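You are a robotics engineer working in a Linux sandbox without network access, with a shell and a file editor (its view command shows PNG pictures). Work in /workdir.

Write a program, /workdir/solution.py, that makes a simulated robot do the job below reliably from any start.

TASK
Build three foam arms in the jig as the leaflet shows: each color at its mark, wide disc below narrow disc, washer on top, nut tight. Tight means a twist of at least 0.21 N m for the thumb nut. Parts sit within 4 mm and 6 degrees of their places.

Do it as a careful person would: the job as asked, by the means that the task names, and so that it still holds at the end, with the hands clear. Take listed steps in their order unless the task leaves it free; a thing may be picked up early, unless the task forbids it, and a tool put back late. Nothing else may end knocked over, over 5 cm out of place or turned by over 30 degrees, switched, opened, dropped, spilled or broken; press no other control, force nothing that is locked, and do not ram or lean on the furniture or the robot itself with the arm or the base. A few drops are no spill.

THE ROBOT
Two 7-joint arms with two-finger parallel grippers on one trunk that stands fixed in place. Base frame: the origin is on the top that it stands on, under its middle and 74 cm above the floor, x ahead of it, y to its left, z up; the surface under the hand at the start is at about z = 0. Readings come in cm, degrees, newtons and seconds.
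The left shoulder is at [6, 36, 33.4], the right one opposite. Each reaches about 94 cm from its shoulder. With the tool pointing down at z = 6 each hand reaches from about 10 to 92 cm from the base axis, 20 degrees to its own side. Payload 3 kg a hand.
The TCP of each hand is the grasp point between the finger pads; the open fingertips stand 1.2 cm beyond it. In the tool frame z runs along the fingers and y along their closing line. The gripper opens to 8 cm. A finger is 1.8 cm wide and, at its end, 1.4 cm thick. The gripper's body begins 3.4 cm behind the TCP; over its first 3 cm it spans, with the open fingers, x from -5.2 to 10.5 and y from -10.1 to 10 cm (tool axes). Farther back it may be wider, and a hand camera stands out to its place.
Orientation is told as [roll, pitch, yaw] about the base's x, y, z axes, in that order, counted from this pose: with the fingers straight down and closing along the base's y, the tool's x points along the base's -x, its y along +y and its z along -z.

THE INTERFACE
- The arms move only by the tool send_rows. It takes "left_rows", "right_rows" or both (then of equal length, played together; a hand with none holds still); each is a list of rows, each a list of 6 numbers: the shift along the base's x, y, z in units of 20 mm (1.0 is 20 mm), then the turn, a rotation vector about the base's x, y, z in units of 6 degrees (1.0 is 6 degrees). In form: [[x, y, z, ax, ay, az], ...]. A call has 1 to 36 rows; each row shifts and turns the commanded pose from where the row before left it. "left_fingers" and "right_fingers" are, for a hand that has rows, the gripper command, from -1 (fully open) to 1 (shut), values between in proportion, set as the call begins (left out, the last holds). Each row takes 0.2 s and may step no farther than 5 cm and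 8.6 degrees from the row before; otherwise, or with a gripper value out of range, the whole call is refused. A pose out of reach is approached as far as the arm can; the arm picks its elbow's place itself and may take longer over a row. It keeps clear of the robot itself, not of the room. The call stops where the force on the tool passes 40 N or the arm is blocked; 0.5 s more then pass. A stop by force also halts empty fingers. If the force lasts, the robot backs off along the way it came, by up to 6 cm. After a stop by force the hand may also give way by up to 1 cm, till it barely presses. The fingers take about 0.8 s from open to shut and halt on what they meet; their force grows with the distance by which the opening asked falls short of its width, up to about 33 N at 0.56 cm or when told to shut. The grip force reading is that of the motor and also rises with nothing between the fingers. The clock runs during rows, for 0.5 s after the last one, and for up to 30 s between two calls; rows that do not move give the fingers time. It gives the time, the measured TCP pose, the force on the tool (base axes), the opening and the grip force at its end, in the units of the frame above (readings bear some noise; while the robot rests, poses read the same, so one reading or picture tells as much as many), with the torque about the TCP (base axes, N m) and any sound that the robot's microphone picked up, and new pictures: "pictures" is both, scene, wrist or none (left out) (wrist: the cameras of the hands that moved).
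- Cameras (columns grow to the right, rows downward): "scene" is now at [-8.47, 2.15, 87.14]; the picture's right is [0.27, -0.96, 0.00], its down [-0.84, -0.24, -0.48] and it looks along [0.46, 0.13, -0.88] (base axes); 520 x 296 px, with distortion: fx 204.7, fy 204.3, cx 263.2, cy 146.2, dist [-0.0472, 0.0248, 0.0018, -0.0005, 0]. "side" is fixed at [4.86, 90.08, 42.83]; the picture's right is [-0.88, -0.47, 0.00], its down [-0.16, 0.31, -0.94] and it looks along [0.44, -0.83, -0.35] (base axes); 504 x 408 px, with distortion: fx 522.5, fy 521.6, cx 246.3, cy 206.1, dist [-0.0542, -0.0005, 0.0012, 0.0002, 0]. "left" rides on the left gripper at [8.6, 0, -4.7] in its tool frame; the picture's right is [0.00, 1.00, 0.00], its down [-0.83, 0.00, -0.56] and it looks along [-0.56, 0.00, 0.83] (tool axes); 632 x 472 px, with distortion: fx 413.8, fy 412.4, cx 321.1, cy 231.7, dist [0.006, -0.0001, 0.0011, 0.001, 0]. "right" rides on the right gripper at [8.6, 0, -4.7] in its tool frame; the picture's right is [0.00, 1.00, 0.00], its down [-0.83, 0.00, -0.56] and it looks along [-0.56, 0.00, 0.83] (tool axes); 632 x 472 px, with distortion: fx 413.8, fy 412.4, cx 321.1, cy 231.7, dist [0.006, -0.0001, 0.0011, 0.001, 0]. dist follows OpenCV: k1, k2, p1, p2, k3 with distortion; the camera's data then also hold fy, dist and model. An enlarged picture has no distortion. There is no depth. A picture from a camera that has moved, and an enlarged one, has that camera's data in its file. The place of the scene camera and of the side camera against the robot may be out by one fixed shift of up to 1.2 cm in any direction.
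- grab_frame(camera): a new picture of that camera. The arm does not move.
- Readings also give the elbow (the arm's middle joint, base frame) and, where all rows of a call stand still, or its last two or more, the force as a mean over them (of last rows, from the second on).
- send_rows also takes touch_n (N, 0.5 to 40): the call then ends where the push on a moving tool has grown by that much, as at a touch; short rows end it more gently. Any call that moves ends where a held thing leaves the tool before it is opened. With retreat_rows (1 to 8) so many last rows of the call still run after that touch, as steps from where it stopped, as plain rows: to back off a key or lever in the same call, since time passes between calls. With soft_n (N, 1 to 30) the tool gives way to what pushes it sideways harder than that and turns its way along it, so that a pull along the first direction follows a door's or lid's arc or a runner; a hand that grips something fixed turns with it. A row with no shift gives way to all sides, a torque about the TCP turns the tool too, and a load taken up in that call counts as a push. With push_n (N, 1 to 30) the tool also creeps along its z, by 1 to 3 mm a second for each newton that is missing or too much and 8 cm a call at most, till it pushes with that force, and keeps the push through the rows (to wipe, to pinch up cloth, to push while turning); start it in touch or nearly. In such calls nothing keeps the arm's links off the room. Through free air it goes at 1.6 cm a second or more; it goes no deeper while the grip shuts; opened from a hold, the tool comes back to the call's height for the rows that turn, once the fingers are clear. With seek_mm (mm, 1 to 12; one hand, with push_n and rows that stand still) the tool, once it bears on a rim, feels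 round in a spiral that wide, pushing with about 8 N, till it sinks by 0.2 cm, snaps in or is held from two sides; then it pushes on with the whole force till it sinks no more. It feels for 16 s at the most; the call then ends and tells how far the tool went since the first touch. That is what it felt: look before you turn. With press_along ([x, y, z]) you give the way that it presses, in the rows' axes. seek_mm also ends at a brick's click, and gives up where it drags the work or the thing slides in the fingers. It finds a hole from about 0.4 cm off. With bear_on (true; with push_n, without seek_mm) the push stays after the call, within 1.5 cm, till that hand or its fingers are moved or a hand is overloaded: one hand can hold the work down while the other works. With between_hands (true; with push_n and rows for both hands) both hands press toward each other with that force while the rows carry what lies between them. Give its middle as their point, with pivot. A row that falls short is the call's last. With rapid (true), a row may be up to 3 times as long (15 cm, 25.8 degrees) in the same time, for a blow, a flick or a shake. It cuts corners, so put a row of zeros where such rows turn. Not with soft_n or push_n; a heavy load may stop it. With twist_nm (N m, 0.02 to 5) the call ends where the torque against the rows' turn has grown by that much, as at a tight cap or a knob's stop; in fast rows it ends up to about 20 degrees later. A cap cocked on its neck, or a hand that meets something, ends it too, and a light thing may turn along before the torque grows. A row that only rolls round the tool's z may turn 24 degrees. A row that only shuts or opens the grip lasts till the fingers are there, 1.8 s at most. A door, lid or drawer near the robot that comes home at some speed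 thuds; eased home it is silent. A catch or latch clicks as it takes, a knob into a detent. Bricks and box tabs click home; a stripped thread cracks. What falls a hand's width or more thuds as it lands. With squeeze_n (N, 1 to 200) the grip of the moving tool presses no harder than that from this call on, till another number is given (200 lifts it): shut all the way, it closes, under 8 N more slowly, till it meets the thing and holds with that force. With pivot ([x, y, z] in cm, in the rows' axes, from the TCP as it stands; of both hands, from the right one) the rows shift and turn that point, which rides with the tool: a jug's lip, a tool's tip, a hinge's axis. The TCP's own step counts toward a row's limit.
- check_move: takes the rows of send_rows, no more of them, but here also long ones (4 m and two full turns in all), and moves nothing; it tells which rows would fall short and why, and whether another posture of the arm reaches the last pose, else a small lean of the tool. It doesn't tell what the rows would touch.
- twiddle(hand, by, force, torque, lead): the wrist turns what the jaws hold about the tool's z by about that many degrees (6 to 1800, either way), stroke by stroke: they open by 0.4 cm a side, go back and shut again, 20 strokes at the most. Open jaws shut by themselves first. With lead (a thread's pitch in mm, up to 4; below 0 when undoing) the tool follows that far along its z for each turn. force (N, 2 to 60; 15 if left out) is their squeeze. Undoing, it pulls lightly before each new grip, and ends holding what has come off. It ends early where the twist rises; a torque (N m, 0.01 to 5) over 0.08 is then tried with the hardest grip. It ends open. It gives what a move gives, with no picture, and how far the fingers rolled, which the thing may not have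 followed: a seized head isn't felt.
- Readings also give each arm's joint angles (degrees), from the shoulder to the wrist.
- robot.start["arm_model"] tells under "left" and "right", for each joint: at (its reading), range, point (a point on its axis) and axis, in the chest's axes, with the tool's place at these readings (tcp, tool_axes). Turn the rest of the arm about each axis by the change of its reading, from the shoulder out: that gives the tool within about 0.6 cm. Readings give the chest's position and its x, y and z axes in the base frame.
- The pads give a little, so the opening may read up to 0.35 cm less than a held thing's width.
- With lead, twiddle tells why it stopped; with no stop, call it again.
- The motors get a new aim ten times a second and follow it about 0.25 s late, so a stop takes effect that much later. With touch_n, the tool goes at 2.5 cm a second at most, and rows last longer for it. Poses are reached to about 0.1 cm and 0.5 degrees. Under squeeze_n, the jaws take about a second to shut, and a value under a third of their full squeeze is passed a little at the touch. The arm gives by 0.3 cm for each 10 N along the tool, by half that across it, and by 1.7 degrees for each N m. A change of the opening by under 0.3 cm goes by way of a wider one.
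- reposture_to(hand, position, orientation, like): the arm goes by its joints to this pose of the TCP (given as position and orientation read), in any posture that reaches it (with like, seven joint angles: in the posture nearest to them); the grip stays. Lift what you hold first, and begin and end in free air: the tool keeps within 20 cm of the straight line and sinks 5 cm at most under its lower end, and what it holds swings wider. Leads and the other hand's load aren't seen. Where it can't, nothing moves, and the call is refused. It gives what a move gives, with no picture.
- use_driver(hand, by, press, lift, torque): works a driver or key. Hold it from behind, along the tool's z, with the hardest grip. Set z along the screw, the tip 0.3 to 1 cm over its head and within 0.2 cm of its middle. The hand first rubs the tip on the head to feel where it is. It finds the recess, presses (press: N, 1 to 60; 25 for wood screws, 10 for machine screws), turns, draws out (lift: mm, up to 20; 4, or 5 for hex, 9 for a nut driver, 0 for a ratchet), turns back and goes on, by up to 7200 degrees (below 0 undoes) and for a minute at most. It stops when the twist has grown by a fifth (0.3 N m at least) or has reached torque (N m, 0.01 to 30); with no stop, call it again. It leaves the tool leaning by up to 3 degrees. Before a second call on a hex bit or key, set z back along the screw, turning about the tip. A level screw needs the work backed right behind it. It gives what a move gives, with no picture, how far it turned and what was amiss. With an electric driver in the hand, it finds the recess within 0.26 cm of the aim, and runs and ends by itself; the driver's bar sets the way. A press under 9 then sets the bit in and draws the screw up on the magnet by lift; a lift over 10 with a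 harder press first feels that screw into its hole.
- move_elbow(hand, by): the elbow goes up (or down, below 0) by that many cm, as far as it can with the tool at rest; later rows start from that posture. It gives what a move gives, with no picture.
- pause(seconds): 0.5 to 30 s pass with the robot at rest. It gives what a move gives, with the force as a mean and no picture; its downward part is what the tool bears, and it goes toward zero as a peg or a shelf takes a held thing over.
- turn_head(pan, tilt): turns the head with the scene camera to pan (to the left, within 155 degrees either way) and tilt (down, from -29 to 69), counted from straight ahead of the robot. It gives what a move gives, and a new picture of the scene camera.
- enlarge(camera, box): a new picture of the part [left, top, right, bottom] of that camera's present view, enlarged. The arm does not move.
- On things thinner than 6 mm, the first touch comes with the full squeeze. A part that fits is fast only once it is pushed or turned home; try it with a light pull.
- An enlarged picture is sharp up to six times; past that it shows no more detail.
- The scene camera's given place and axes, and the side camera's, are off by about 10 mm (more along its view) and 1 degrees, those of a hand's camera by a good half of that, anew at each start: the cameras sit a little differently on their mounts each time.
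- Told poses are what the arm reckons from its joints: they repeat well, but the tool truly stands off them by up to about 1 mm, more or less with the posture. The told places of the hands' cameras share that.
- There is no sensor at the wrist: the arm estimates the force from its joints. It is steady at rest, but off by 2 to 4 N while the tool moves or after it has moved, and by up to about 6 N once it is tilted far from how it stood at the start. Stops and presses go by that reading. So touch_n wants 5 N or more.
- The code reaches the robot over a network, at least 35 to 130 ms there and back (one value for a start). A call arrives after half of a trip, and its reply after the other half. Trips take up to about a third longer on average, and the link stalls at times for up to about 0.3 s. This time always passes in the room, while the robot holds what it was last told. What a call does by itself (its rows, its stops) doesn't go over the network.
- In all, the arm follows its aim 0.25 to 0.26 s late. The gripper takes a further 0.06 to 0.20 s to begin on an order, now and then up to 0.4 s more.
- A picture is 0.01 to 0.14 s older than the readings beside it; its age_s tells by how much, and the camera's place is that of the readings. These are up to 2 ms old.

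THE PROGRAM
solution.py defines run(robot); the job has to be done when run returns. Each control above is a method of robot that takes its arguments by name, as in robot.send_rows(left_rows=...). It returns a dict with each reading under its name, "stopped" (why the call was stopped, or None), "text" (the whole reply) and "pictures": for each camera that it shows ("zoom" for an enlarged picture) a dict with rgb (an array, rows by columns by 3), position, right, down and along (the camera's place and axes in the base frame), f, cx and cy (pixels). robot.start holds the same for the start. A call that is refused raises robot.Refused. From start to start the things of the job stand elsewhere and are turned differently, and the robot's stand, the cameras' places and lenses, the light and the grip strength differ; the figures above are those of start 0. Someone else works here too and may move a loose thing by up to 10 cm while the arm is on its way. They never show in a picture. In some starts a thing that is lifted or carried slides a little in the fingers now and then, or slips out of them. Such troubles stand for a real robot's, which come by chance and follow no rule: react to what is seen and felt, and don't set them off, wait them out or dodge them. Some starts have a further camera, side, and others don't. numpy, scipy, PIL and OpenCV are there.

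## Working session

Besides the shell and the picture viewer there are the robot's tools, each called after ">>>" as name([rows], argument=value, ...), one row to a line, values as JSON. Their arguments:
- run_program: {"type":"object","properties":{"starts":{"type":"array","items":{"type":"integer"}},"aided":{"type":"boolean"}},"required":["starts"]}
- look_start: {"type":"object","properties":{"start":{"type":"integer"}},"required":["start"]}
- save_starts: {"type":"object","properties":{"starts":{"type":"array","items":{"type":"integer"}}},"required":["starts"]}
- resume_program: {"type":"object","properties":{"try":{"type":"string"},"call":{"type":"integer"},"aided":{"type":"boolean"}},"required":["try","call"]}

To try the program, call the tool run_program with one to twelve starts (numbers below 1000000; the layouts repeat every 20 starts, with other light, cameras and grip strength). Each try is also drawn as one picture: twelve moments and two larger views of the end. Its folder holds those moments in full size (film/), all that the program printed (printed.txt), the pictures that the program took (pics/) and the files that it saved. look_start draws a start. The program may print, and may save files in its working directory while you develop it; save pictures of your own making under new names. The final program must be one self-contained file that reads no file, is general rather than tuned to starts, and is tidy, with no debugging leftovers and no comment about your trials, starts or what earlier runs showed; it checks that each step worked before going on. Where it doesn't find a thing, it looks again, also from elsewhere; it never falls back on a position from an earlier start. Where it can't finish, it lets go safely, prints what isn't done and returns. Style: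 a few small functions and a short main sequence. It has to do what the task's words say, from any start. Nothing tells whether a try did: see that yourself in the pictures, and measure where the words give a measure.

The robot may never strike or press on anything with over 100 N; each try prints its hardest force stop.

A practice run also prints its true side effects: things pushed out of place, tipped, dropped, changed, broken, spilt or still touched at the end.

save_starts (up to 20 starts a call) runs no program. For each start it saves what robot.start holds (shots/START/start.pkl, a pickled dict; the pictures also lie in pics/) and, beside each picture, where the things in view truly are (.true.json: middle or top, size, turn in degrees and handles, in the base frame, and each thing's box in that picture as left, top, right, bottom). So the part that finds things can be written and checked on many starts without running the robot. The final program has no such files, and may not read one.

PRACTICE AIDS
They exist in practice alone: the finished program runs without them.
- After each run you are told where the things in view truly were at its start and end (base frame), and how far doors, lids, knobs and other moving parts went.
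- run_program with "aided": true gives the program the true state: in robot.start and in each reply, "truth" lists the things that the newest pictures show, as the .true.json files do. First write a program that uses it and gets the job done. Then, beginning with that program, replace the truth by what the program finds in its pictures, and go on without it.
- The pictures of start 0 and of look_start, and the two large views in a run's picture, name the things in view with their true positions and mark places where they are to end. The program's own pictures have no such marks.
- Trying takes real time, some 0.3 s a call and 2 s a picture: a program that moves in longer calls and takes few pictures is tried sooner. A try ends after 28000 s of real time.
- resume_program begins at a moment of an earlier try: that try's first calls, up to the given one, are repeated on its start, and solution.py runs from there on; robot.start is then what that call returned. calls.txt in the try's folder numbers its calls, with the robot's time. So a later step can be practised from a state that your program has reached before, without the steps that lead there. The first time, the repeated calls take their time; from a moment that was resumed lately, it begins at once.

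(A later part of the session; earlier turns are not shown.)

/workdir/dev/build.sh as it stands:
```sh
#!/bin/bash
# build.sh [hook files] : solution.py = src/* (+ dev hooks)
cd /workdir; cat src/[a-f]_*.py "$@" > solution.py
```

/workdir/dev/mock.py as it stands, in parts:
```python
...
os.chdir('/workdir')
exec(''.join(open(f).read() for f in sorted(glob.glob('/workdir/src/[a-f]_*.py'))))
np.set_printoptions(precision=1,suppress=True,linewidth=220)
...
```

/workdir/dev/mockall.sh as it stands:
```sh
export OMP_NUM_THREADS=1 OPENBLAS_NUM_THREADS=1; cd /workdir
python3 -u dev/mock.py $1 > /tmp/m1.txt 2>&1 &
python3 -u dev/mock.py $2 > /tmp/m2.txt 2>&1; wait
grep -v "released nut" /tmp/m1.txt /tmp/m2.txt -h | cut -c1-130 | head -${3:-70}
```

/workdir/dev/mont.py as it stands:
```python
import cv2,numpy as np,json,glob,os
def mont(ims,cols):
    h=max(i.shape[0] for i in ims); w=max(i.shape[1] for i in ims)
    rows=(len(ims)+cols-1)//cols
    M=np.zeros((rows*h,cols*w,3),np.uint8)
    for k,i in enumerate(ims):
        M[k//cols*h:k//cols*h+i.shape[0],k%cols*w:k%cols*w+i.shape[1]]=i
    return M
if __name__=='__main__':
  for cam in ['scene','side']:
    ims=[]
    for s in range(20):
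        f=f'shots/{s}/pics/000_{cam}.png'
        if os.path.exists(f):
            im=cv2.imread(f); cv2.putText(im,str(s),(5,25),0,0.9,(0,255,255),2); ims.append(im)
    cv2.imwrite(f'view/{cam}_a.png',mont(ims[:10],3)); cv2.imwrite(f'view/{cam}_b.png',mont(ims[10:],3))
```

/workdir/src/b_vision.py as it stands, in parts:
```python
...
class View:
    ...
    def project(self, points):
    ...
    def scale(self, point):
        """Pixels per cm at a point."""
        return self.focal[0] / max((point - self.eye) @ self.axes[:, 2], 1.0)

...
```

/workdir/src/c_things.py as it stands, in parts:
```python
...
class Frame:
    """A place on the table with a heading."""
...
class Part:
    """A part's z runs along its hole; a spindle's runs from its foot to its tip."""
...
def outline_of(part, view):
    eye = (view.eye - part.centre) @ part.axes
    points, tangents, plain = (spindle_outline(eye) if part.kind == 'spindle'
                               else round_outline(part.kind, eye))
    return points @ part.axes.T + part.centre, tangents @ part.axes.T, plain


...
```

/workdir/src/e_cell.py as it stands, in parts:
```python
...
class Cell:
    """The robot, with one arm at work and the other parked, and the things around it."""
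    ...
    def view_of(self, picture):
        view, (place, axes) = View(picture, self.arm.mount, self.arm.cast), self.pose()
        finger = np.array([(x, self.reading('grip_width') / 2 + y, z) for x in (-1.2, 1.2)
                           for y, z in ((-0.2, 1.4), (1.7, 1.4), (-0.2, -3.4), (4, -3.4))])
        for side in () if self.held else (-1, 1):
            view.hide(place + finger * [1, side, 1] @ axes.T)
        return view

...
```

```bash
cd /workdir
grep -v "    #" runs/015_start0/log.txt | cut -c1-200 | head -150
```

```text
  16.7 calibrate right [35.98  9.97  0.02] -0.48 mount [-0.03 -0.66  0.04  0.05  0.12 -0.16] cast [-0.01 -0.01] {'green': 9.0, 'blue': 0.0, 'pink': -9.0} cpu 0.5
  31.4 calibrate left [36.06 10.    0.03] -0.00 mount [-0.39 -0.08 -0.82 -0.5  -0.42 -0.03] cast [ 0.   -0.06] {'green': 9.0, 'blue': 0.0, 'pink': -9.0} cpu 0.5
  33.9 identify v10 spindle [37.1 37.5  2.4] -> spindle [37.04 35.02  3.68] tilt 89.7 sh 0.91 ERR [0.04 0.02 0.08] truetilt 90 cpu 0.3
  33.9 identify v11 spindle [30.3 37.5  2.4] -> spindle [30.53 35.02  3.65] tilt 89.6 sh 0.92 ERR [0.03 0.02 0.05] truetilt 90 cpu 0.3
  33.9 identify v12 spindle [46.7 30.7  2.4] -> None cpu 0.3
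  33.9 identify v13 spindle [48.1 25.9  2.4] -> None cpu 0.3
  33.9 identify v14 spindle [23.3 37.9  2.4] -> spindle [24.04 35.04  3.67] tilt 89.6 sh 0.91 ERR [0.04 0.04 0.07] truetilt 90 cpu 0.3
  33.9 identify v15 washer [46.7 30.7  2.4] -> washer [46.97 30.71  1.6 ] tilt 0.0 sh 0.98 ERR [0.07 0.01 0.  ] truetilt 0 cpu 0.0
  33.9 identify v16 washer [48.7 25.7  2.4] -> washer [49.06 25.7   1.6 ] tilt 0.0 sh 0.98 ERR [0.06 0.   0.  ] truetilt 0 cpu 0.0
  33.9 identify v17 washer [54.1 42.5  2.4] -> washer [55.1  42.71  0.4 ] tilt 0.0 sh 0.96 ERR [ 0.1   0.01 -0.  ] truetilt 0 cpu 0.0
  33.9 identify v18 nut [26.3 22.3  2.4] -> nut [26.32 22.52  2.7 ] tilt 0.0 sh 0.87 ERR [0.12 0.32 0.8 ] truetilt 0 cpu 0.2
  33.9 identify v19 nut [27.5  4.9  2.4] -> nut [27.35  3.83  1.3 ] tilt 4.1 sh 0.77 ERR [ 0.05 -0.37 -0.6 ] truetilt 0 cpu 0.1
  33.9 identify v20 nut [31.3 23.1  2.4] -> None cpu 0.2
  40.1 identify v22 wide green disc [ 44.1  -12.47   2.4 ] -> narrow green disc [ 44.09 -12.2    2.45] tilt 0.0 sh 0.99 ERR [ 0.09  0.   -0.05] truetilt 0 cpu 0.2
  40.1 identify v23 wide green disc [ 27.1  -21.87   2.4 ] -> wide green disc [ 27.32 -21.82   3.48] tilt 36.5 sh 0.62 ERR [0.12 0.98 0.98] truetilt 0 cpu 0.3
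  40.1 identify v24 wide blue disc [35.1  -9.67  2.4 ] -> wide blue disc [35.07 -9.49  2.45] tilt 0.0 sh 0.99 ERR [ 0.07  0.01 -0.05] truetilt 0 cpu 0.2
  40.1 identify v25 wide blue disc [ 48.9  -23.87   2.4 ] -> None cpu 0.3
  40.1 identify v26 wide pink disc [28.7  -8.87  2.4 ] -> narrow pink disc [28.77 -8.58  2.45] tilt 0.0 sh 0.99 ERR [ 0.07  0.02 -0.05] truetilt 0 cpu 0.2
  40.1 identify v27 wide pink disc [ 33.9  -22.47   2.4 ] -> narrow pink disc [ 34.03 -22.55   2.65] tilt 21.4 sh 0.65 ERR [  5.33 -13.95   0.15] truetilt 0 cpu 0.3
  40.1 identify v28 spindle [37.1  39.93  2.4 ] -> spindle [37.11 35.08  3.63] tilt 89.7 sh 0.93 ERR [0.11 0.08 0.03] truetilt 90 cpu 0.3
  40.1 identify v29 spindle [30.5  39.33  2.4 ] -> spindle [30.6  35.1   3.59] tilt 89.6 sh 0.90 ERR [ 0.1   0.1  -0.01] truetilt 90 cpu 0.3
  40.1 identify v30 spindle [23.5  38.73  2.4 ] -> spindle [24.14 34.92  3.88] tilt 89.8 sh 0.93 ERR [ 0.14 -0.08  0.28] truetilt 90 cpu 0.3
  40.1 identify v31 spindle [46.9  30.73  2.4 ] -> None cpu 0.3
  40.1 identify v32 spindle [48.1  25.33  2.4 ] -> None cpu 0.3
  40.1 identify v33 washer [46.9  30.53  2.4 ] -> washer [47.05 30.79  1.6 ] tilt 0.0 sh 0.98 ERR [0.15 0.09 0.  ] truetilt 0 cpu 0.0
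  40.1 identify v34 washer [48.9  25.53  2.4 ] -> washer [49.15 25.76  1.6 ] tilt 0.0 sh 0.99 ERR [0.15 0.06 0.  ] truetilt 0 cpu 0.0
  40.1 identify v35 washer [30.5  37.13  2.4 ] -> None cpu 0.2
  40.1 identify v36 washer [37.1  36.93  2.4 ] -> washer [36.61 37.13  2.05] tilt 83.8 sh 0.61 ERR [-10.29   6.43   0.45] truetilt 0 cpu 0.2
  40.1 identify v37 washer [23.5  37.13  2.4 ] -> None cpu 0.2
  40.1 identify v38 washer [26.9  31.73  2.4 ] -> None cpu 0.2
  40.1 identify v39 nut [26.5  22.13  2.4 ] -> nut [26.39 22.03  2.7 ] tilt 0.0 sh 0.83 ERR [ 0.19 -0.17  0.8 ] truetilt 0 cpu 0.2
  40.1 identify v40 nut [22.5  -0.27  2.4 ] -> nut [22.64 -0.06  2.7 ] tilt 0.0 sh 0.86 ERR [0.24 0.24 0.8 ] truetilt 0 cpu 0.2
  40.1 identify v41 nut [27.5   4.33  2.4 ] -> nut [27.45  4.35  2.7 ] tilt 0.0 sh 0.90 ERR [0.15 0.15 0.8 ] truetilt 0 cpu 0.2
  40.1 identify v42 nut [24.1  29.13  2.4 ] -> None cpu 0.2
  40.1 identify v43 nut [37.7  29.33  2.4 ] -> None cpu 0.2
  40.1 identify v44 nut [30.9  34.33  2.4 ] -> None cpu 0.2
  40.1 identify v45 nut [31.3  -2.67  2.4 ] -> None cpu 0.2
  40.1 identify v46 nut [24.5  34.13  2.4 ] -> None cpu 0.2
  40.1 identify v47 nut [30.9  29.13  2.4 ] -> None cpu 0.2
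  40.1 identify v48 nut [ 29.3  -20.67   2.4 ] -> None cpu 0.2
  40.1 identify v49 nut [ 35.9  -21.67   2.4 ] -> None cpu 0.2
  52.6 identify v51 wide green disc [ 44.35 -12.11   2.4 ] -> narrow green disc [ 44.14 -12.16   2.45] tilt 0.0 sh 0.99 ERR [ 0.14  0.04 -0.05] truetilt 0 cpu 0.3
  52.6 identify v52 wide green disc [ 27.15 -22.91   2.4 ] -> wide green disc [ 27.29 -22.76   2.45] tilt 0.0 sh 0.98 ERR [ 0.09  0.04 -0.05] truetilt 0 cpu 0.3
  52.6 identify v53 wide blue disc [ 49.15 -26.71   2.4 ] -> narrow blue disc [ 49.24 -26.73   1.93] tilt 20.1 sh 0.97 ERR [ 0.14 -0.03  0.03] truetilt 20 cpu 0.4
  52.6 identify v54 wide blue disc [35.15 -9.31  2.4 ] -> wide blue disc [35.12 -9.44  2.45] tilt 0.0 sh 0.99 ERR [ 0.12  0.06 -0.05] truetilt 0 cpu 0.2
  52.6 identify v55 wide pink disc [28.75 -8.51  2.4 ] -> narrow pink disc [28.81 -8.53  2.45] tilt 0.0 sh 0.98 ERR [ 0.11  0.07 -0.05] truetilt 0 cpu 0.2
  52.6 identify v56 wide pink disc [ 34.15 -23.51   2.4 ] -> wide pink disc [ 34.11 -23.37   2.45] tilt 0.0 sh 0.99 ERR [ 0.11  0.03 -0.05] truetilt 0 cpu 0.3
  52.6 identify v57 nut [27.55  4.09  2.4 ] -> nut [27.49  3.89  2.7 ] tilt 0.0 sh 0.82 ERR [ 0.19 -0.31  0.8 ] truetilt 0 cpu 0.2
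  52.6 identify v58 nut [22.55 -0.31  2.4 ] -> nut [22.67 -0.54  2.7 ] tilt 0.0 sh 0.88 ERR [ 0.27 -0.24  0.8 ] truetilt 0 cpu 0.2
  52.6 identify v59 nut [31.55 -3.11  2.4 ] -> nut [32.   -2.78  1.89] tilt 79.2 sh 0.70 ERR [ 4.7  -6.98 -0.01] truetilt 0 cpu 0.2
  52.6 identify v60 nut [31.55  5.49  2.4 ] -> nut [31.32  5.71  1.87] tilt 88.6 sh 0.65 ERR [ 4.02  1.51 -0.03] truetilt 0 cpu 0.2
  52.6 identify v61 nut [38.35  9.49  2.4 ] -> None cpu 0.2
  52.6 identify v62 nut [38.35  0.49  2.4 ] -> None cpu 0.2
  52.6 identify v63 nut [52.15 -8.11  2.4 ] -> nut [52.46 -7.99  2.05] tilt 64.3 sh 0.84 ERR [ 25.16 -12.19   0.15] truetilt 0 cpu 0.2
  52.6 identify v64 nut [52.35 -4.31  2.4 ] -> None cpu 0.2
  52.6 survey Frame(origin=array([53.46,  9.98,  0.  ]), yaw=np.float64(0.016340323834110427)) ['narrow blue disc', 'narrow green disc', 'narrow pink disc', 'nut', 'nut', 'nut', 'nut', 'nut', 'nut', '
  52.6 ===== green spindle call 80
  65.0 refit v65 spindle [37.06 34.97  3.66] tilt 89.8 sh 0.88 ERR [ 0.06 -0.03  0.06] truetilt 90 moved [ 0.02 -0.04 -0.02] cpu 0.0
  73.1 measure_held v66 spindle [38.56 33.95 23.53] tilt 88.6 sh 0.84 ERR [ 0.06 -0.05  0.03] truetilt 89 intool [ 0.72 -0.04  0.34] [ 0.98 -0.   -0.19] cpu 0.0
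  76.0 measure_held v67 spindle [36.05 19.04 29.7 ] tilt 0.3 sh 0.95 ERR [0.05 0.04 0.1 ] truetilt 1 intool [ 0.75 -0.06  0.32] [ 0.98 -0.   -0.19] cpu 0.0
  77.6 measure_held v68 spindle [36.03 18.96 14.91] tilt 0.2 sh 0.94 ERR [0.13 0.06 0.11] truetilt 1 intool [ 0.76 -0.05  0.34] [ 0.98  0.   -0.18] cpu 0.0
  91.5 sight_stack v69 spindle [36.1  19.09 10.03] tilt 0.0 sh 0.84 ERR [0.1  0.09 0.03] truetilt 0 off [0.03 0.08 0.  ] cpu 0.0
  92.9 ===== blue spindle call 105
  98.0 refit v70 spindle [30.59 34.96  3.66] tilt 89.7 sh 0.90 ERR [ 0.09 -0.04  0.06] truetilt 90 moved [ 0.05 -0.06  0.01] cpu 0.0
 106.3 measure_held v71 spindle [32.76 33.94 23.71] tilt 89.2 sh 0.78 ERR [ 0.06 -0.06  0.01] truetilt 90 intool [ 0.69 -0.09  0.14] [ 0.98  0.   -0.18] cpu 0.3
 111.9 measure_held v72 spindle [36.11 10.17 29.68] tilt 1.1 sh 0.79 ERR [-0.09 -0.13  0.18] truetilt 1 intool [ 0.77 -0.07  0.31] [ 0.98 -0.   -0.2 ] cpu 0.3
 113.8 measure_held v73 spindle [36.16  9.96 14.92] tilt 0.2 sh 0.76 ERR [-0.14 -0.04  0.22] truetilt 2 intool [ 0.72 -0.02  0.33] [ 0.98  0.   -0.2 ] cpu 0.3
 126.9 sight_stack v74 spindle [35.99 10.01 10.03] tilt 0.0 sh 0.74 ERR [-0.01  0.01  0.03] truetilt 0 off [-0.07  0.01  0.  ] cpu 0.0
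 128.5 ===== pink spindle call 131
 134.0 refit v75 spindle [24.07 34.98  3.64] tilt 89.7 sh 0.93 ERR [ 0.07 -0.02  0.04] truetilt 90 moved [ 0.03 -0.06 -0.02] cpu 0.0
 142.3 measure_held v76 spindle [27.06 33.99 23.54] tilt 89.9 sh 0.81 ERR [ 0.06 -0.01  0.04] truetilt 90 intool [ 0.66 -0.01  0.33] [ 0.99  0.   -0.17] cpu 0.0
 146.6 measure_held v77 spindle [36.03  1.02 29.58] tilt 0.4 sh 0.84 ERR [0.03 0.02 0.08] truetilt 0 intool [ 0.68 -0.05  0.35] [ 0.99 -0.   -0.17] cpu 0.0
 148.2 measure_held v78 spindle [36.08  1.03 14.94] tilt 0.3 sh 0.80 ERR [-0.02  0.03  0.04] truetilt 1 intool [ 0.68 -0.04  0.32] [ 0.99 -0.   -0.17] cpu 0.3
 164.4 sight_stack v79 spindle [36.01  1.02 10.03] tilt 0.0 sh 0.77 ERR [0.01 0.02 0.03] truetilt 0 off [-0.06  0.02  0.  ] cpu 0.0
 166.0 ===== green wide {} disc call 155
 172.5 refit v80 wide green disc [ 27.27 -22.77   2.45] tilt 0.0 sh 0.98 ERR [ 0.07  0.03 -0.05] truetilt 0 moved [-0.03 -0.01  0.  ] cpu 0.0
 180.3 measure_held v81 wide green disc [ 27.31 -22.66  23.43] tilt 0.7 sh 0.99 ERR [0.01 0.04 0.03] truetilt 1 intool [ 0.06 -0.06  0.61] [-0.01 -0.   -1.  ] cpu 0.0
 183.1 measure_held v82 wide green disc [36.02 19.02 23.36] tilt 0.2 sh 1.00 ERR [0.02 0.02 0.06] truetilt 0 intool [ 0.03 -0.05  0.59] [-0.01 -0.   -1.  ] cpu 0.0
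 183.1 sight_stack v83 spindle [36.02 19.   10.03] tilt 0.0 sh 0.81 ERR [0.02 0.   0.03] truetilt 0 off [-0.04 -0.    0.  ] cpu 0.0
 190.5 sight_stack v84 wide green disc [36.07 19.02 12.18] tilt 0.0 sh 0.80 ERR [ 0.07  0.02 -0.02] truetilt 0 off [0.01 0.02 0.  ] cpu 0.0
 190.5 ===== blue wide {} disc call 174
 190.5 !! posture differs [ 59.   5.  -2. 127.   0.  48. -93.]
 194.4 refit v85 wide blue disc [35.03 -9.44  2.45] tilt 0.0 sh 0.97 ERR [ 0.03  0.06 -0.05] truetilt 0 moved [-0.09 -0.    0.  ] cpu 0.0
 202.3 measure_held v86 wide blue disc [34.99 -9.35 23.44] tilt 0.5 sh 0.98 ERR [0.09 0.05 0.04] truetilt 0 intool [ 0.01 -0.04  0.62] [-0.   -0.01 -1.  ] cpu 0.0
 204.1 measure_held v87 wide blue disc [36.07 10.04 23.39] tilt 0.1 sh 0.97 ERR [-0.03  0.04  0.09] truetilt 0 intool [ 0.04 -0.04  0.61] [-0.01 -0.01 -1.  ] cpu 0.0
 204.1 sight_stack v88 spindle [36.05  9.98 10.03] tilt 0.0 sh 0.71 ERR [ 0.05 -0.02  0.03] truetilt 0 off [-0.01 -0.03  0.  ] cpu 0.0
 211.8 sight_stack v89 wide blue disc [36.06  9.93 12.18] tilt 0.0 sh 0.74 ERR [ 0.06  0.03 -0.02] truetilt 0 off [ 0.   -0.07  0.  ] cpu 0.0
 211.8 ===== pink wide {} disc call 192
 216.7 refit v90 wide pink disc [ 34.5  -23.27   2.45] tilt 0.0 sh 0.99 ERR [-0.6  -0.17 -0.05] truetilt 0 moved [0.39 0.1  0.  ] cpu 0.0
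!!! At 223 s: the fingers did not close on the wide pink disc.
 225.9 ===== pink wide {} disc call 201
 228.9 identify v92 wide green disc [ 44.25 -12.12   2.4 ] -> narrow green disc [ 44.13 -12.17   2.45] tilt 0.0 sh 0.99 ERR [ 0.13  0.03 -0.05] truetilt 0 cpu 0.3
 228.9 identify v93 wide blue disc [ 49.05 -26.72   2.4 ] -> narrow blue disc [ 49.24 -26.73   1.92] tilt 20.1 sh 0.97 ERR [0.14 0.07 0.02] truetilt 20 cpu 0.4
 228.9 identify v94 wide pink disc [28.65 -8.32  2.4 ] -> narrow pink disc [28.8  -8.55  2.45] tilt 0.0 sh 0.99 ERR [ 0.1   0.05 -0.05] truetilt 0 cpu 0.3
 228.9 identify v95 wide pink disc [ 42.65 -21.72   2.4 ] -> wide pink disc [ 42.6  -21.62   2.45] tilt 0.0 sh 1.00 ERR [ 0.1  -0.02 -0.05] truetilt 0 cpu 0.2
 228.9 identify v96 nut [27.45  4.08  2.4 ] -> nut [27.49  3.86  2.7 ] tilt 0.0 sh 0.84 ERR [ 0.19 -0.34  0.8 ] truetilt 0 cpu 0.2
 228.9 identify v97 nut [22.65 -0.32  2.4 ] -> nut [22.67 -0.56  2.7 ] tilt 0.0 sh 0.88 ERR [ 0.27 -0.26  0.8 ] truetilt 0 cpu 0.2
 228.9 identify v98 nut [31.45 -3.12  2.4 ] -> None cpu 0.2
 228.9 identify v99 nut [31.65  5.48  2.4 ] -> nut [31.32  5.68  1.89] tilt 88.6 sh 0.78 ERR [ 4.02  1.48 -0.01] truetilt 0 cpu 0.2
 228.9 identify v100 nut [52.25 -4.92  2.4 ] -> None cpu 0.2
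 228.9 identify v101 nut [52.25 -8.12  2.4 ] -> None cpu 0.2
 236.9 refit v102 wide pink disc [ 42.57 -21.65   2.45] tilt 0.0 sh 0.95 ERR [ 0.07 -0.05 -0.05] truetilt 0 moved [-0.03 -0.03  0.  ] cpu 0.0
 244.7 measure_held v103 wide pink disc [ 42.56 -21.66  23.37] tilt 0.4 sh 0.91 ERR [0.06 0.04 0.07] truetilt 0 intool [ 0.01 -0.02  0.64] [-0. -0. -1.] cpu 0.0
 247.2 measure_held v104 wide pink disc [36.03  1.   23.33] tilt 0.3 sh 0.89 ERR [0.03 0.   0.03] truetilt 0 intool [ 0.01 -0.07  0.66] [-0. -0. -1.] cpu 0.0
 247.2 sight_stack v105 spindle [36.07  0.96 10.03] tilt 0.0 sh 0.68 ERR [ 0.07 -0.04  0.03] truetilt 0 off [ 0.01 -0.04  0.  ] cpu 0.0
 254.5 sight_stack v106 wide pink disc [36.    1.02 12.18] tilt 0.0 sh 0.74 ERR [-0.    0.02 -0.02] truetilt 0 off [-0.06  0.02  0.  ] cpu 0.0
 254.5 ===== green narrow {} disc call 231
 258.4 refit v107 narrow green disc [ 44.04 -12.2    2.45] tilt 0.0 sh 0.98 ERR [ 0.04  0.   -0.05] truetilt 0 moved [-0.09 -0.03  0.  ] cpu 0.0
 266.3 measure_held v108 narrow green disc [ 44.   -12.13  23.32] tilt 0.5 sh 0.99 ERR [0.   0.07 0.12] truetilt 0 intool [ 0.07 -0.01  0.63] [-0. -0. -1.] cpu 0.0
 268.8 measure_held v109 narrow green disc [36.   19.02 23.32] tilt 0.2 sh 0.99 ERR [-0.    0.02  0.12] truetilt 0 intool [ 0.07 -0.05  0.66] [-0. -0. -1.] cpu 0.0
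 268.8 sight_stack v110 wide green disc [36.04 19.   12.18] tilt 0.0 sh 0.86 ERR [ 0.04 -0.   -0.02] truetilt 0 off [-0.03 -0.    0.  ] cpu 0.0
 275.9 sight_stack v111 narrow green disc [36.09 18.95 14.68] tilt 0.0 sh 0.85 ERR [-0.01 -0.05 -0.02] truetilt 0 off [ 0.03 -0.05  0.  ] cpu 0.0
 275.9 ===== blue narrow {} disc call 249
 282.9 refit v112 narrow blue disc [ 49.15 -26.7    1.95] tilt 19.9 sh 0.97 ERR [0.05 0.1  0.05] truetilt 20 moved [-0.08  0.03  0.03] cpu 0.0
 291.0 measure_held v113 narrow blue disc [ 49.1  -26.74  23.33] tilt 19.5 sh 0.91 ERR [-0.    0.06  0.03] truetilt 19 intool [ 0.01 -0.09  0.68] [-0.17  0.   -0.98] cpu 0.0
 295.1 measure_held v114 narrow blue disc [36.05  9.96 23.29] tilt 0.3 sh 0.94 ERR [0.05 0.06 0.09] truetilt 0 intool [-0.   -0.09  0.72] [-0.18  0.   -0.98] cpu 0.0
 295.1 sight_stack v115 wide blue disc [36.08  9.95 12.18] tilt 0.0 sh 0.82 ERR [ 0.08  0.05 -0.02] truetilt 0 off [ 0.02 -0.05  0.  ] cpu 0.0
 302.1 sight_stack v116 narrow blue disc [36.07  9.95 14.68] tilt 0.0 sh 0.79 ERR [ 0.07  0.05 -0.02] truetilt 0 off [ 0.   -0.05  0.  ] cpu 0.0
 302.1 ===== pink narrow {} disc call 267
 306.6 refit v117 narrow pink disc [28.79 -8.55  2.45] tilt 0.0 sh 0.97 ERR [ 0.09  0.05 -0.05] truetilt 0 moved [-0.01 -0.    0.  ] cpu 0.0
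 313.9 measure_held v118 narrow pink disc [28.83 -8.51 23.41] tilt 0.2 sh 0.96 ERR [ 0.03 -0.01  0.01] truetilt 0 intool [ 0.03 -0.01  0.57] [-0.    0.01 -1.  ] cpu 0.0
 315.2 measure_held v119 narrow pink disc [36.1   1.1  23.39] tilt 0.2 sh 0.96 ERR [ 0.1  -0.   -0.01] truetilt 0 intool [-0.04 -0.05  0.64] [ 0.    0.01 -1.  ] cpu 0.0
 315.2 sight_stack v120 wide pink disc [36.06  1.04 12.18] tilt 0.0 sh 0.79 ERR [ 0.06  0.04 -0.02] truetilt 0 off [-0.    0.03  0.  ] cpu 0.0
 322.5 sight_stack v121 narrow pink disc [36.08  0.97 14.68] tilt 0.0 sh 0.75 ERR [ 0.08 -0.03 -0.02] truetilt 0 off [ 0.01 -0.03  0.  ] cpu 0.0
 322.5 ===== green washer call 285
 322.5 !! posture differs [  -8.   -2.    0.  135.    0.   46. -158.]
 328.5 refit v122 washer [54.96 42.75  0.4 ] tilt 0.0 sh 0.98 ERR [-0.04  0.05 -0.  ] truetilt 0 moved [-0.14  0.04  0.  ] cpu 0.0
 336.4 measure_held v123 washer [54.89 42.77 23.01] tilt 0.5 sh 0.96 ERR [-0.01  0.07  0.01] truetilt 0 intool [-0.01 -0.04  1.04] [-0. -0. -1.] cpu 0.0
 338.2 measure_held v124 washer [36.   18.99 22.97] tilt 0.2 sh 0.94 ERR [-0.    0.09  0.07] truetilt 0 intool [-0.02 -0.04  1.01] [-0.   -0.01 -1.  ] cpu 0.0
 338.2 sight_stack v125 narrow green disc [36.1  19.01 14.68] tilt 0.0 sh 0.86 ERR [ 0.    0.01 -0.02] truetilt 0 off [0.04 0.   0.  ] cpu 0.0
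 344.2 sight_stack v126 washer [36.07 19.01 16.33] tilt 0.0 sh 0.75 ERR [0.07 0.01 0.03] truetilt 0 off [0.01 0.   0.  ] cpu 0.0
 344.2 ===== blue washer call 303
 349.4 refit v127 washer [46.91 30.71  1.6 ] tilt 0.0 sh 0.98 ERR [0.01 0.01 0.  ] truetilt 0 moved [-0.06  0.    0.  ] cpu 0.0
 357.5 measure_held v128 washer [46.89 30.67 23.08] tilt 0.2 sh 0.97 ERR [-0.01 -0.03  0.08] truetilt 0 intool [-0.05 -0.04  0.88] [ 0. -0. -1.] cpu 0.0
 359.9 measure_held v129 washer [36.03 10.02 23.06] tilt 0.1 sh 0.96 ERR [0.03 0.02 0.06] truetilt 0 intool [-0.02 -0.04  0.91] [ 0. -0. -1.] cpu 0.0
 359.9 sight_stack v130 narrow blue disc [36.06  9.93 14.68] tilt 0.0 sh 0.79 ERR [ 0.06  0.03 -0.02] truetilt 0 off [-0.   -0.08  0.  ] cpu 0.0
 365.7 sight_stack v131 washer [36.08  9.92 16.33] tilt 0.0 sh 0.74 ERR [0.08 0.02 0.03] truetilt 0 off [ 0.01 -0.08  0.  ] cpu 0.0
 365.7 ===== pink washer call 321
 370.8 refit v132 washer [49.06 25.73  1.6 ] tilt 0.0 sh 0.98 ERR [0.06 0.03 0.  ] truetilt 0 moved [-0.01  0.03  0.  ] cpu 0.0
 378.8 measure_held v133 washer [48.99 25.65 23.15] tilt 0.1 sh 0.86 ERR [-0.01  0.05  0.05] truetilt 0 intool [ 0.02 -0.    0.95] [ 0. -0. -1.] cpu 0.0
 382.4 measure_held v134 washer [36.01  1.   23.04] tilt 0.1 sh 0.87 ERR [0.01 0.   0.04] truetilt 0 intool [ 0.05 -0.02  0.98] [-0. -0. -1.] cpu 0.0
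 382.4 sight_stack v135 narrow pink disc [36.04  0.98 14.68] tilt 0.0 sh 0.81 ERR [ 0.04 -0.02 -0.02] truetilt 0 off [-0.03 -0.02  0.  ] cpu 0.0
 388.3 sight_stack v136 washer [36.1   0.99 16.33] tilt 0.0 sh 0.82 ERR [ 0.1  -0.01  0.03] truetilt 0 off [ 0.03 -0.01  0.  ] cpu 0.0
 388.3 ===== green nut call 339
 394.1 refit v137 nut [27.39  3.9   2.7 ] tilt 0.0 sh 0.45 ERR [ 0.09 -0.3   0.8 ] truetilt 0 moved [-0.1   0.03  0.  ] cpu 0.0
!!! At 394 s: the nut is no longer where it was.
 396.6 ===== green nut call 344
 401.6 refit v138 nut [22.7  -0.54  2.7 ] tilt 0.0 sh 0.34 ERR [ 0.3  -0.24  0.8 ] truetilt 0 moved [0.03 0.02 0.  ] cpu 0.0
!!! At 402 s: the nut is no longer where it was.
 404.1 ===== green nut call 349
```

```bash
cd /workdir && grep -B1 "posture differs" runs/015_start*/log.txt | cut -c1-260 | head -30; echo; sed -n '/===== green spindle/,$p' runs/015_start8/log.txt | grep -v identify | cut -c1-250 | head -42
```

```text
runs/015_start0/log.txt- 192.9    #175 repost l 0 {} [35.13, -9.55, 23.99] q [ 54   6   4 126   0  49 -92] F [0.7, 1.7, 1.6] Mz -0.02 w 7.44
runs/015_start0/log.txt: 190.5 !! posture differs [ 59.   5.  -2. 127.   0.  48. -93.]
--
runs/015_start0/log.txt- 327.0    #286 repost l 0 {} [55.09, 42.73, 23.99] q [   5   -2  -13  135    0   46 -158] F [0.5, 1.0, 0.9] Mz -0.04 w 5.16
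runs/015_start0/log.txt: 322.5 !! posture differs [  -8.   -2.    0.  135.    0.   46. -158.]
--
runs/015_start10/log.txt-  14.4    #9 repost r 0 {} [27.14, 3.51, 17.76] q [ 54  -2   8 147   0  35 106] F [1.2, -1.6, 0.9] Mz -0.04 w 8.0
runs/015_start10/log.txt:  12.0 !! posture differs [ 61.  -2.   0. 147.   0.  35. 106.]
--
runs/015_start10/log.txt- 234.3    #281 repost l 0 {} [22.03, -14.05, 34.51] q [ 55   3   9 114  25  78  55] F [-2.9, 5.0, 0.8] Mz 0.3 w 8.0
runs/015_start10/log.txt: 226.3 !! posture differs [ 63.   3.  -0. 113.  26.  79.  55.]
--
runs/015_start10/log.txt- 296.9    #411 repost r 0 {} [21.94, 14.01, 34.53] q [ 58   3   6 113  25  79  55] F [-0.3, -1.7, 2.8] Mz -0.09 w 7.97
runs/015_start10/log.txt: 290.4 !! posture differs [ 64.   3.  -0. 113.  26.  79.  55.]
--
runs/015_start10/log.txt- 310.6    #436 repost r 0 {} [42.59, 10.78, 49.09] q [ 22   7  29  88   4  85 -12] F [-0.4, -0.8, 0.3] Mz -0.17 w 7.97
runs/015_start10/log.txt: 308.8 !! posture differs [ 17.   7.  35.  88.   3.  86. -11.]
--
runs/015_start10/log.txt- 341.3    #499 repost r 0 {} [21.98, 14.02, 34.48] q [ 55   3   9 113  25  79  55] F [0.2, -1.4, 1.7] Mz -0.01 w 7.97
runs/015_start10/log.txt: 335.1 !! posture differs [ 64.   3.  -0. 113.  26.  79.  55.]
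--
runs/015_start10/log.txt- 386.2    #586 repost r 0 {} [21.95, 13.98, 34.51] q [ 56   3   8 113  25  79  55] F [1.6, -2.8, 1.2] Mz -0.11 w 7.97
runs/015_start10/log.txt: 379.3 !! posture differs [ 64.   3.  -0. 113.  26.  79.  55.]
--
runs/015_start10/log.txt- 435.1    #675 repost r 0 {} [21.94, 13.97, 34.48] q [ 56   3   8 114  25  78  55] F [-0.7, -2.8, 1.6] Mz -0.11 w 7.97
runs/015_start10/log.txt: 426.8 !! posture differs [ 64.   3.  -0. 113.  26.  79.  55.]
--
runs/015_start10/log.txt- 466.8    #747 repost l 0 {} [22.07, -14.05, 34.48] q [ 49   3  15 113  25  78  56] F [-0.7, 2.9, -0.1] Mz 0.22 w 8.0
runs/015_start10/log.txt: 456.7 !! posture differs [ 63.   3.  -0. 113.  26.  79.  55.]
--

  52.5 ===== green spindle call 85
  62.9    #86 repost l 0 {} [32.78, 36.06, 72.99] q [  0 -30   0  85   0 125   0] F [0.3, -0.4, -0.5] Mz -0.03 w 8.0
  64.8    #87 repost r 0 {} [47.77, 8.82, 51.01] q [ 33   7  15  85   0  83 -14] F [0.5, 2.7, 0.7] Mz -0.07 w 8.0
  62.9 !! posture differs [ 39.   7.   8.  85.   1.  83. -15.]
  66.4    #88 repost r 0 {} [37.17, 29.74, 24.04] q [ 61  32   4  88   3  52 -28] F [0.8, 2.3, 2.0] Mz -0.08 w 8.0
  67.6    #89 send_r r 3 {'right_fingers': -1.0} [37.11, 29.73, 9.72] q [ 60  45   4  90   2  37 -28] F [2.4, 1.8, -0.3] Mz -0.1 w 8.0
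  67.6 refit v71 spindle [37.02 29.95  3.66] tilt 89.9 sh 0.80 ERR [ 0.02 -0.05  0.06] truetilt 90 moved [-0.11 -0.05  0.21] cpu 0.0
  69.1    #91 send_r r 1 {'right_fingers': 0.05} [37.01, 29.83, 7.99] q [ 60  46   5  90   2  34 -28] F [0.9, 1.9, 1.2] Mz -0.07 w 3.77
  71.4    #92 send_r r 5 {'touch_n': 12} [37.02, 30.56, 4.05] q [ 61  52   5  87   1  33 -28] F [0.5, 2.7, 2.2] Mz 0.0 w 3.77
  72.4    #93 send_r r 1 {'squeeze_n': 200, 'right_fingers': 1.0} [37.01, 30.58, 4.03] q [ 61  52   5  87   1  33 -28] F [1.5, 1.6, 2.4] Mz 0.04 w 2.03
  73.4    #94 send_r r 2 {} [36.99, 30.59, 6.04] q [ 60  50   5  88   2  34 -28] F [0.8, 1.5, 0.0] Mz -0.1 w 2.03
  74.8    #95 send_r r 4 {} [37.0, 30.55, 24.0] q [ 60  33   5  87   2  51 -28] F [0.7, 0.5, 0.0] Mz 0.15 w 2.03
  74.8 measure_held v72 spindle [37.08 29.92 23.6 ] tilt 89.6 sh 0.82 ERR [-0.02 -0.08 -0.  ] truetilt 90 intool [ 0.69 -0.07  0.29] [ 0.98 -0.   -0.18] cpu 0.0
  80.1    #97 repost r 0 {} [36.0, 13.64, 28.96] q [ 49   2   2 139 129  52  30] F [0.5, 4.0, 3.6] Mz -0.45 w 2.03
  80.1 measure_held v73 spindle [36.01 14.16 29.68] tilt 0.3 sh 0.84 ERR [-0.09  0.06  0.18] truetilt 0 intool [ 0.8  -0.01  0.38] [ 0.98 -0.   -0.18] cpu 0.0
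  81.7    #99 send_r r 4 {} [35.99, 13.49, 14.22] q [ 46  23   2 136 135  64  14] F [-0.7, 3.5, 3.8] Mz -0.48 w 2.03
  81.7 measure_held v74 spindle [36.01 14.   14.98] tilt 0.4 sh 0.92 ERR [0.01 0.1  0.18] truetilt 1 intool [0.84 0.01 0.36] [ 0.98 -0.   -0.17] cpu 0.0
  82.7    #101 send_r r 1 {} [35.9, 13.55, 11.95] q [ 46  27   2 135 136  66  12] F [-1.3, 3.7, 2.6] Mz -0.45 w 2.03
  83.5    #102 send_r r 1 {} [35.86, 13.55, 11.97] q [ 46  26   2 135 135  66  12] F [-1.2, 3.9, 2.4] Mz -0.39 w 2.03
  85.4    #103 send_r r 6 {'push_n': 14} [35.97, 13.6, 10.8] q [ 46  28   2 134 136  67  12] F [1.9, 4.0, 3.7] Mz -0.27 w 2.03
  87.2    #104 send_r r 6 {'push_n': 14} [35.94, 13.59, 9.69] q [ 46  30   2 134 136  68  10] F [3.0, 3.6, 3.3] Mz -0.29 w 2.03
  89.0    #105 send_r r 6 {'push_n': 14} [35.95, 13.58, 9.43] q [ 46  31   2 134 136  68  10] F [1.4, 1.9, 13.5] Mz -0.37 w 2.03
  90.8    #106 send_r r 6 {'push_n': 14} [35.98, 13.6, 9.43] q [ 46  31   2 134 136  68  10] F [-0.2, 1.3, 13.1] Mz -0.34 w 2.03
  92.3    #107 send_r r 1 {'squeeze_n': 200, 'right_fingers': 0.05} [35.97, 13.6, 9.43] q [ 46  31   2 134 136  68  10] F [-0.5, 2.9, 5.0] Mz -0.4 w 3.74
  93.3    #108 send_r r 2 {} [35.81, 8.63, 10.0] q [ 42  27   0 141 132  71  10] F [-0.5, 2.0, 3.8] Mz -0.46 w 3.74
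!!! At 93 s: the hand was held up: None.
  94.5    #109 send_r r 3 {} [35.79, 8.57, 23.98] q [ 42   3   3 147 128  59  24] F [1.6, 3.4, 4.8] Mz -0.15 w 3.74
  95.8    #110 send_r r 1 {'squeeze_n': 200, 'right_fingers': -1.0} [35.83, 8.58, 23.98] q [ 42   3   3 147 128  59  24] F [0.8, 3.0, 2.4] Mz -0.26 w 8.0
  95.8 ===== green spindle call 110
  99.0    #111 repost r 0 {} [23.69, 9.18, 39.2] q [ 28 -12  22 128  52  79  18] F [-1.2, 2.7, 0.9] Mz -0.17 w 8.0
 101.6    #112 repost r 0 {} [30.55, 29.68, 23.99] q [ 36  34  39  96 -23  50  -8] F [1.7, 0.4, 0.9] Mz -0.08 w 8.0
 102.8    #113 send_r r 3 {'right_fingers': -1.0} [30.67, 29.58, 9.92] q [ 41  46  32  97 -30  37  -4] F [1.9, 1.4, 1.6] Mz -0.08 w 8.0
 102.8 refit v75 spindle [30.52 29.95  3.68] tilt 89.9 sh 0.78 ERR [ 0.02 -0.05  0.08] truetilt 90 moved [-0.06 -0.04  0.16] cpu 0.0
 104.3    #115 send_r r 1 {'right_fingers': 0.05} [30.44, 29.92, 7.91] q [ 42  48  30  96 -31  35  -4] F [1.0, 2.8, 1.6] Mz -0.06 w 3.74
 106.5    #116 send_r r 4 {'touch_n': 12} [30.58, 30.64, 4.11] q [ 44  53  28  93 -33  33  -3] F [1.1, 0.2, 1.1] Mz -0.01 w 3.74
 107.7    #117 send_r r 1 {'squeeze_n': 200, 'right_fingers': 1.0} [30.56, 30.65, 4.13] q [ 44  53  28  93 -33  33  -3] F [-0.8, 1.6, 1.7] Mz -0.04 w 2.03
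 108.8    #118 send_r r 2 {} [30.49, 30.52, 6.02] q [ 44  51  29  94 -32  34  -3] F [1.8, 2.2, -1.1] Mz -0.03 w 2.03
 110.2    #119 send_r r 4 {} [30.54, 30.47, 24.03] q [ 38  34  38  94 -22  50  -8] F [1.2, 1.5, -0.6] Mz -0.16 w 2.03
 110.2 measure_held v76 spindle [30.6  29.79 23.57] tilt 89.3 sh 0.81 ERR [ 0.   -0.01  0.07] truetilt 90 intool [ 0.75 -0.06  0.34] [ 0.98 -0.   -0.18] cpu 0.0
 115.2    #121 repost r 0 {} [36.01, 13.58, 28.96] q [ 40   2  10 139 128  51  31] F [0.2, 5.5, 2.4] Mz -0.39 w 2.03
 110.2 !! posture differs [ 46.   2.   4. 139. 127.  51.  31.]
 115.2 measure_held v77 spindle [36.03 14.14 29.78] tilt 0.2 sh 0.87 ERR [-0.07  0.04  0.18] truetilt 1 intool [0.91 0.01 0.4 ] [ 0.98 -0.01 -0.18] cpu 0.0
```

```bash
cd /workdir && cat > dev/w.py <<'E'
"""offline helpers for hook-saved views"""
import glob,pickle,time,sys,os
import numpy as np,cv2
exec(''.join(open(f).read() for f in sorted(glob.glob('/workdir/src/[a-f]_*.py'))))
from mont import mont
np.set_printoptions(precision=2,suppress=True,linewidth=220)
def kind_of(n): return 'spindle' if 'spindle' in n else n.replace('foam ','').replace('thick ','').replace('thumb ','')
class Fake:
    def __init__(s,d): s.d=d; s.arm=s; s.mount=d['mount']; s.cast=d['cast']; s.held=d['held'] and Part(**d['held'])
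    def pose(s): return s.d['pose']
    def reading(s,n): return s.d['width']
def load(run,n):
    d=pickle.load(open(f'/workdir/runs/{run}/v{n:03d}.pkl','rb'))
    pic={**d['pic'],'rgb':cv2.imdecode(d['pic']['rgb'],1)}
    v=Cell.view_of(Fake(d),pic); v.d=d; v.truth=d['truth']; v.jig=Frame(**d['jig']); return v
def fits(run,tag=None):
    return [(t,n,[p and Part(**p) for p in ps]) for t,n,ps in pickle.load(open(f'/workdir/runs/{run}/fits.pkl','rb')) if tag in(None,t)]
def true_near(v,kind,c):
    T=[t for t in v.truth if kind_of(t['name'])==kind]
    return min(T,key=lambda t:np.linalg.norm(c-t['centre'])) if T else None
def draw(view,parts,k=1,gain=1.3,label=None):
    im=cv2.resize(np.uint8(np.clip(view.rgb[...,::-1]*gain,0,255)),None,fx=k,fy=k,interpolation=cv2.INTER_CUBIC if k>1 else cv2.INTER_AREA)
    for p in parts:
        if p is None: continue
        P,_,f=outline_of(p,view)
        for q in (view.project(P[f>0])+.5)*k-.5: cv2.circle(im,tuple(int(a) for a in np.round(q)),0 if k<2 else 1,(0,255,255),-1)
    if label: cv2.putText(im,label,(4,16),0,.5,(0,0,255),2)
    return im
def crop(view,parts,c,r,size=300,**kw):
    px=view.project(np.array(c,float)); h=r*view.scale(np.array(c,float)); k=size/2/h; lab=kw.pop('label',None)
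    im=draw(view,parts,k,**kw); M=np.float32([[1,0,size/2-(px[0]+.5)*k],[0,1,size/2-(px[1]+.5)*k]])
    im=cv2.warpAffine(im,M,(size,size))
    if lab: cv2.putText(im,lab,(4,16),0,.5,(0,0,255),2)
    return im
E
cat > /tmp/n1.py <<'E'
import sys; sys.path.insert(0,'/workdir/dev')
from w import *
ims=[]
for n in (18,19,41,58,137,138):
    v=load('015_start0',n); p=[f for f in fits('015_start0') if f[1]==n][0][2][0]
    t=true_near(v,'nut',p.centre); q=Part('nut',np.array(t['centre'])+[.07,0,0],np.eye(3))
    ims.append(crop(v,[q],q.centre,2.4,330,gain=2.2,label=str(n)))
for n in (59,60,63):
    v=load('015_start0',n); p=[f for f in fits('015_start0') if f[1]==n][0][2][0]
    ims.append(crop(v,[p],p.centre,3.4,330,gain=2.2,label=str(n)))
cv2.imwrite('/workdir/view/n1.png',mont(ims,3))
E
python3 /tmp/n1.py
```

```text
(no output)
```

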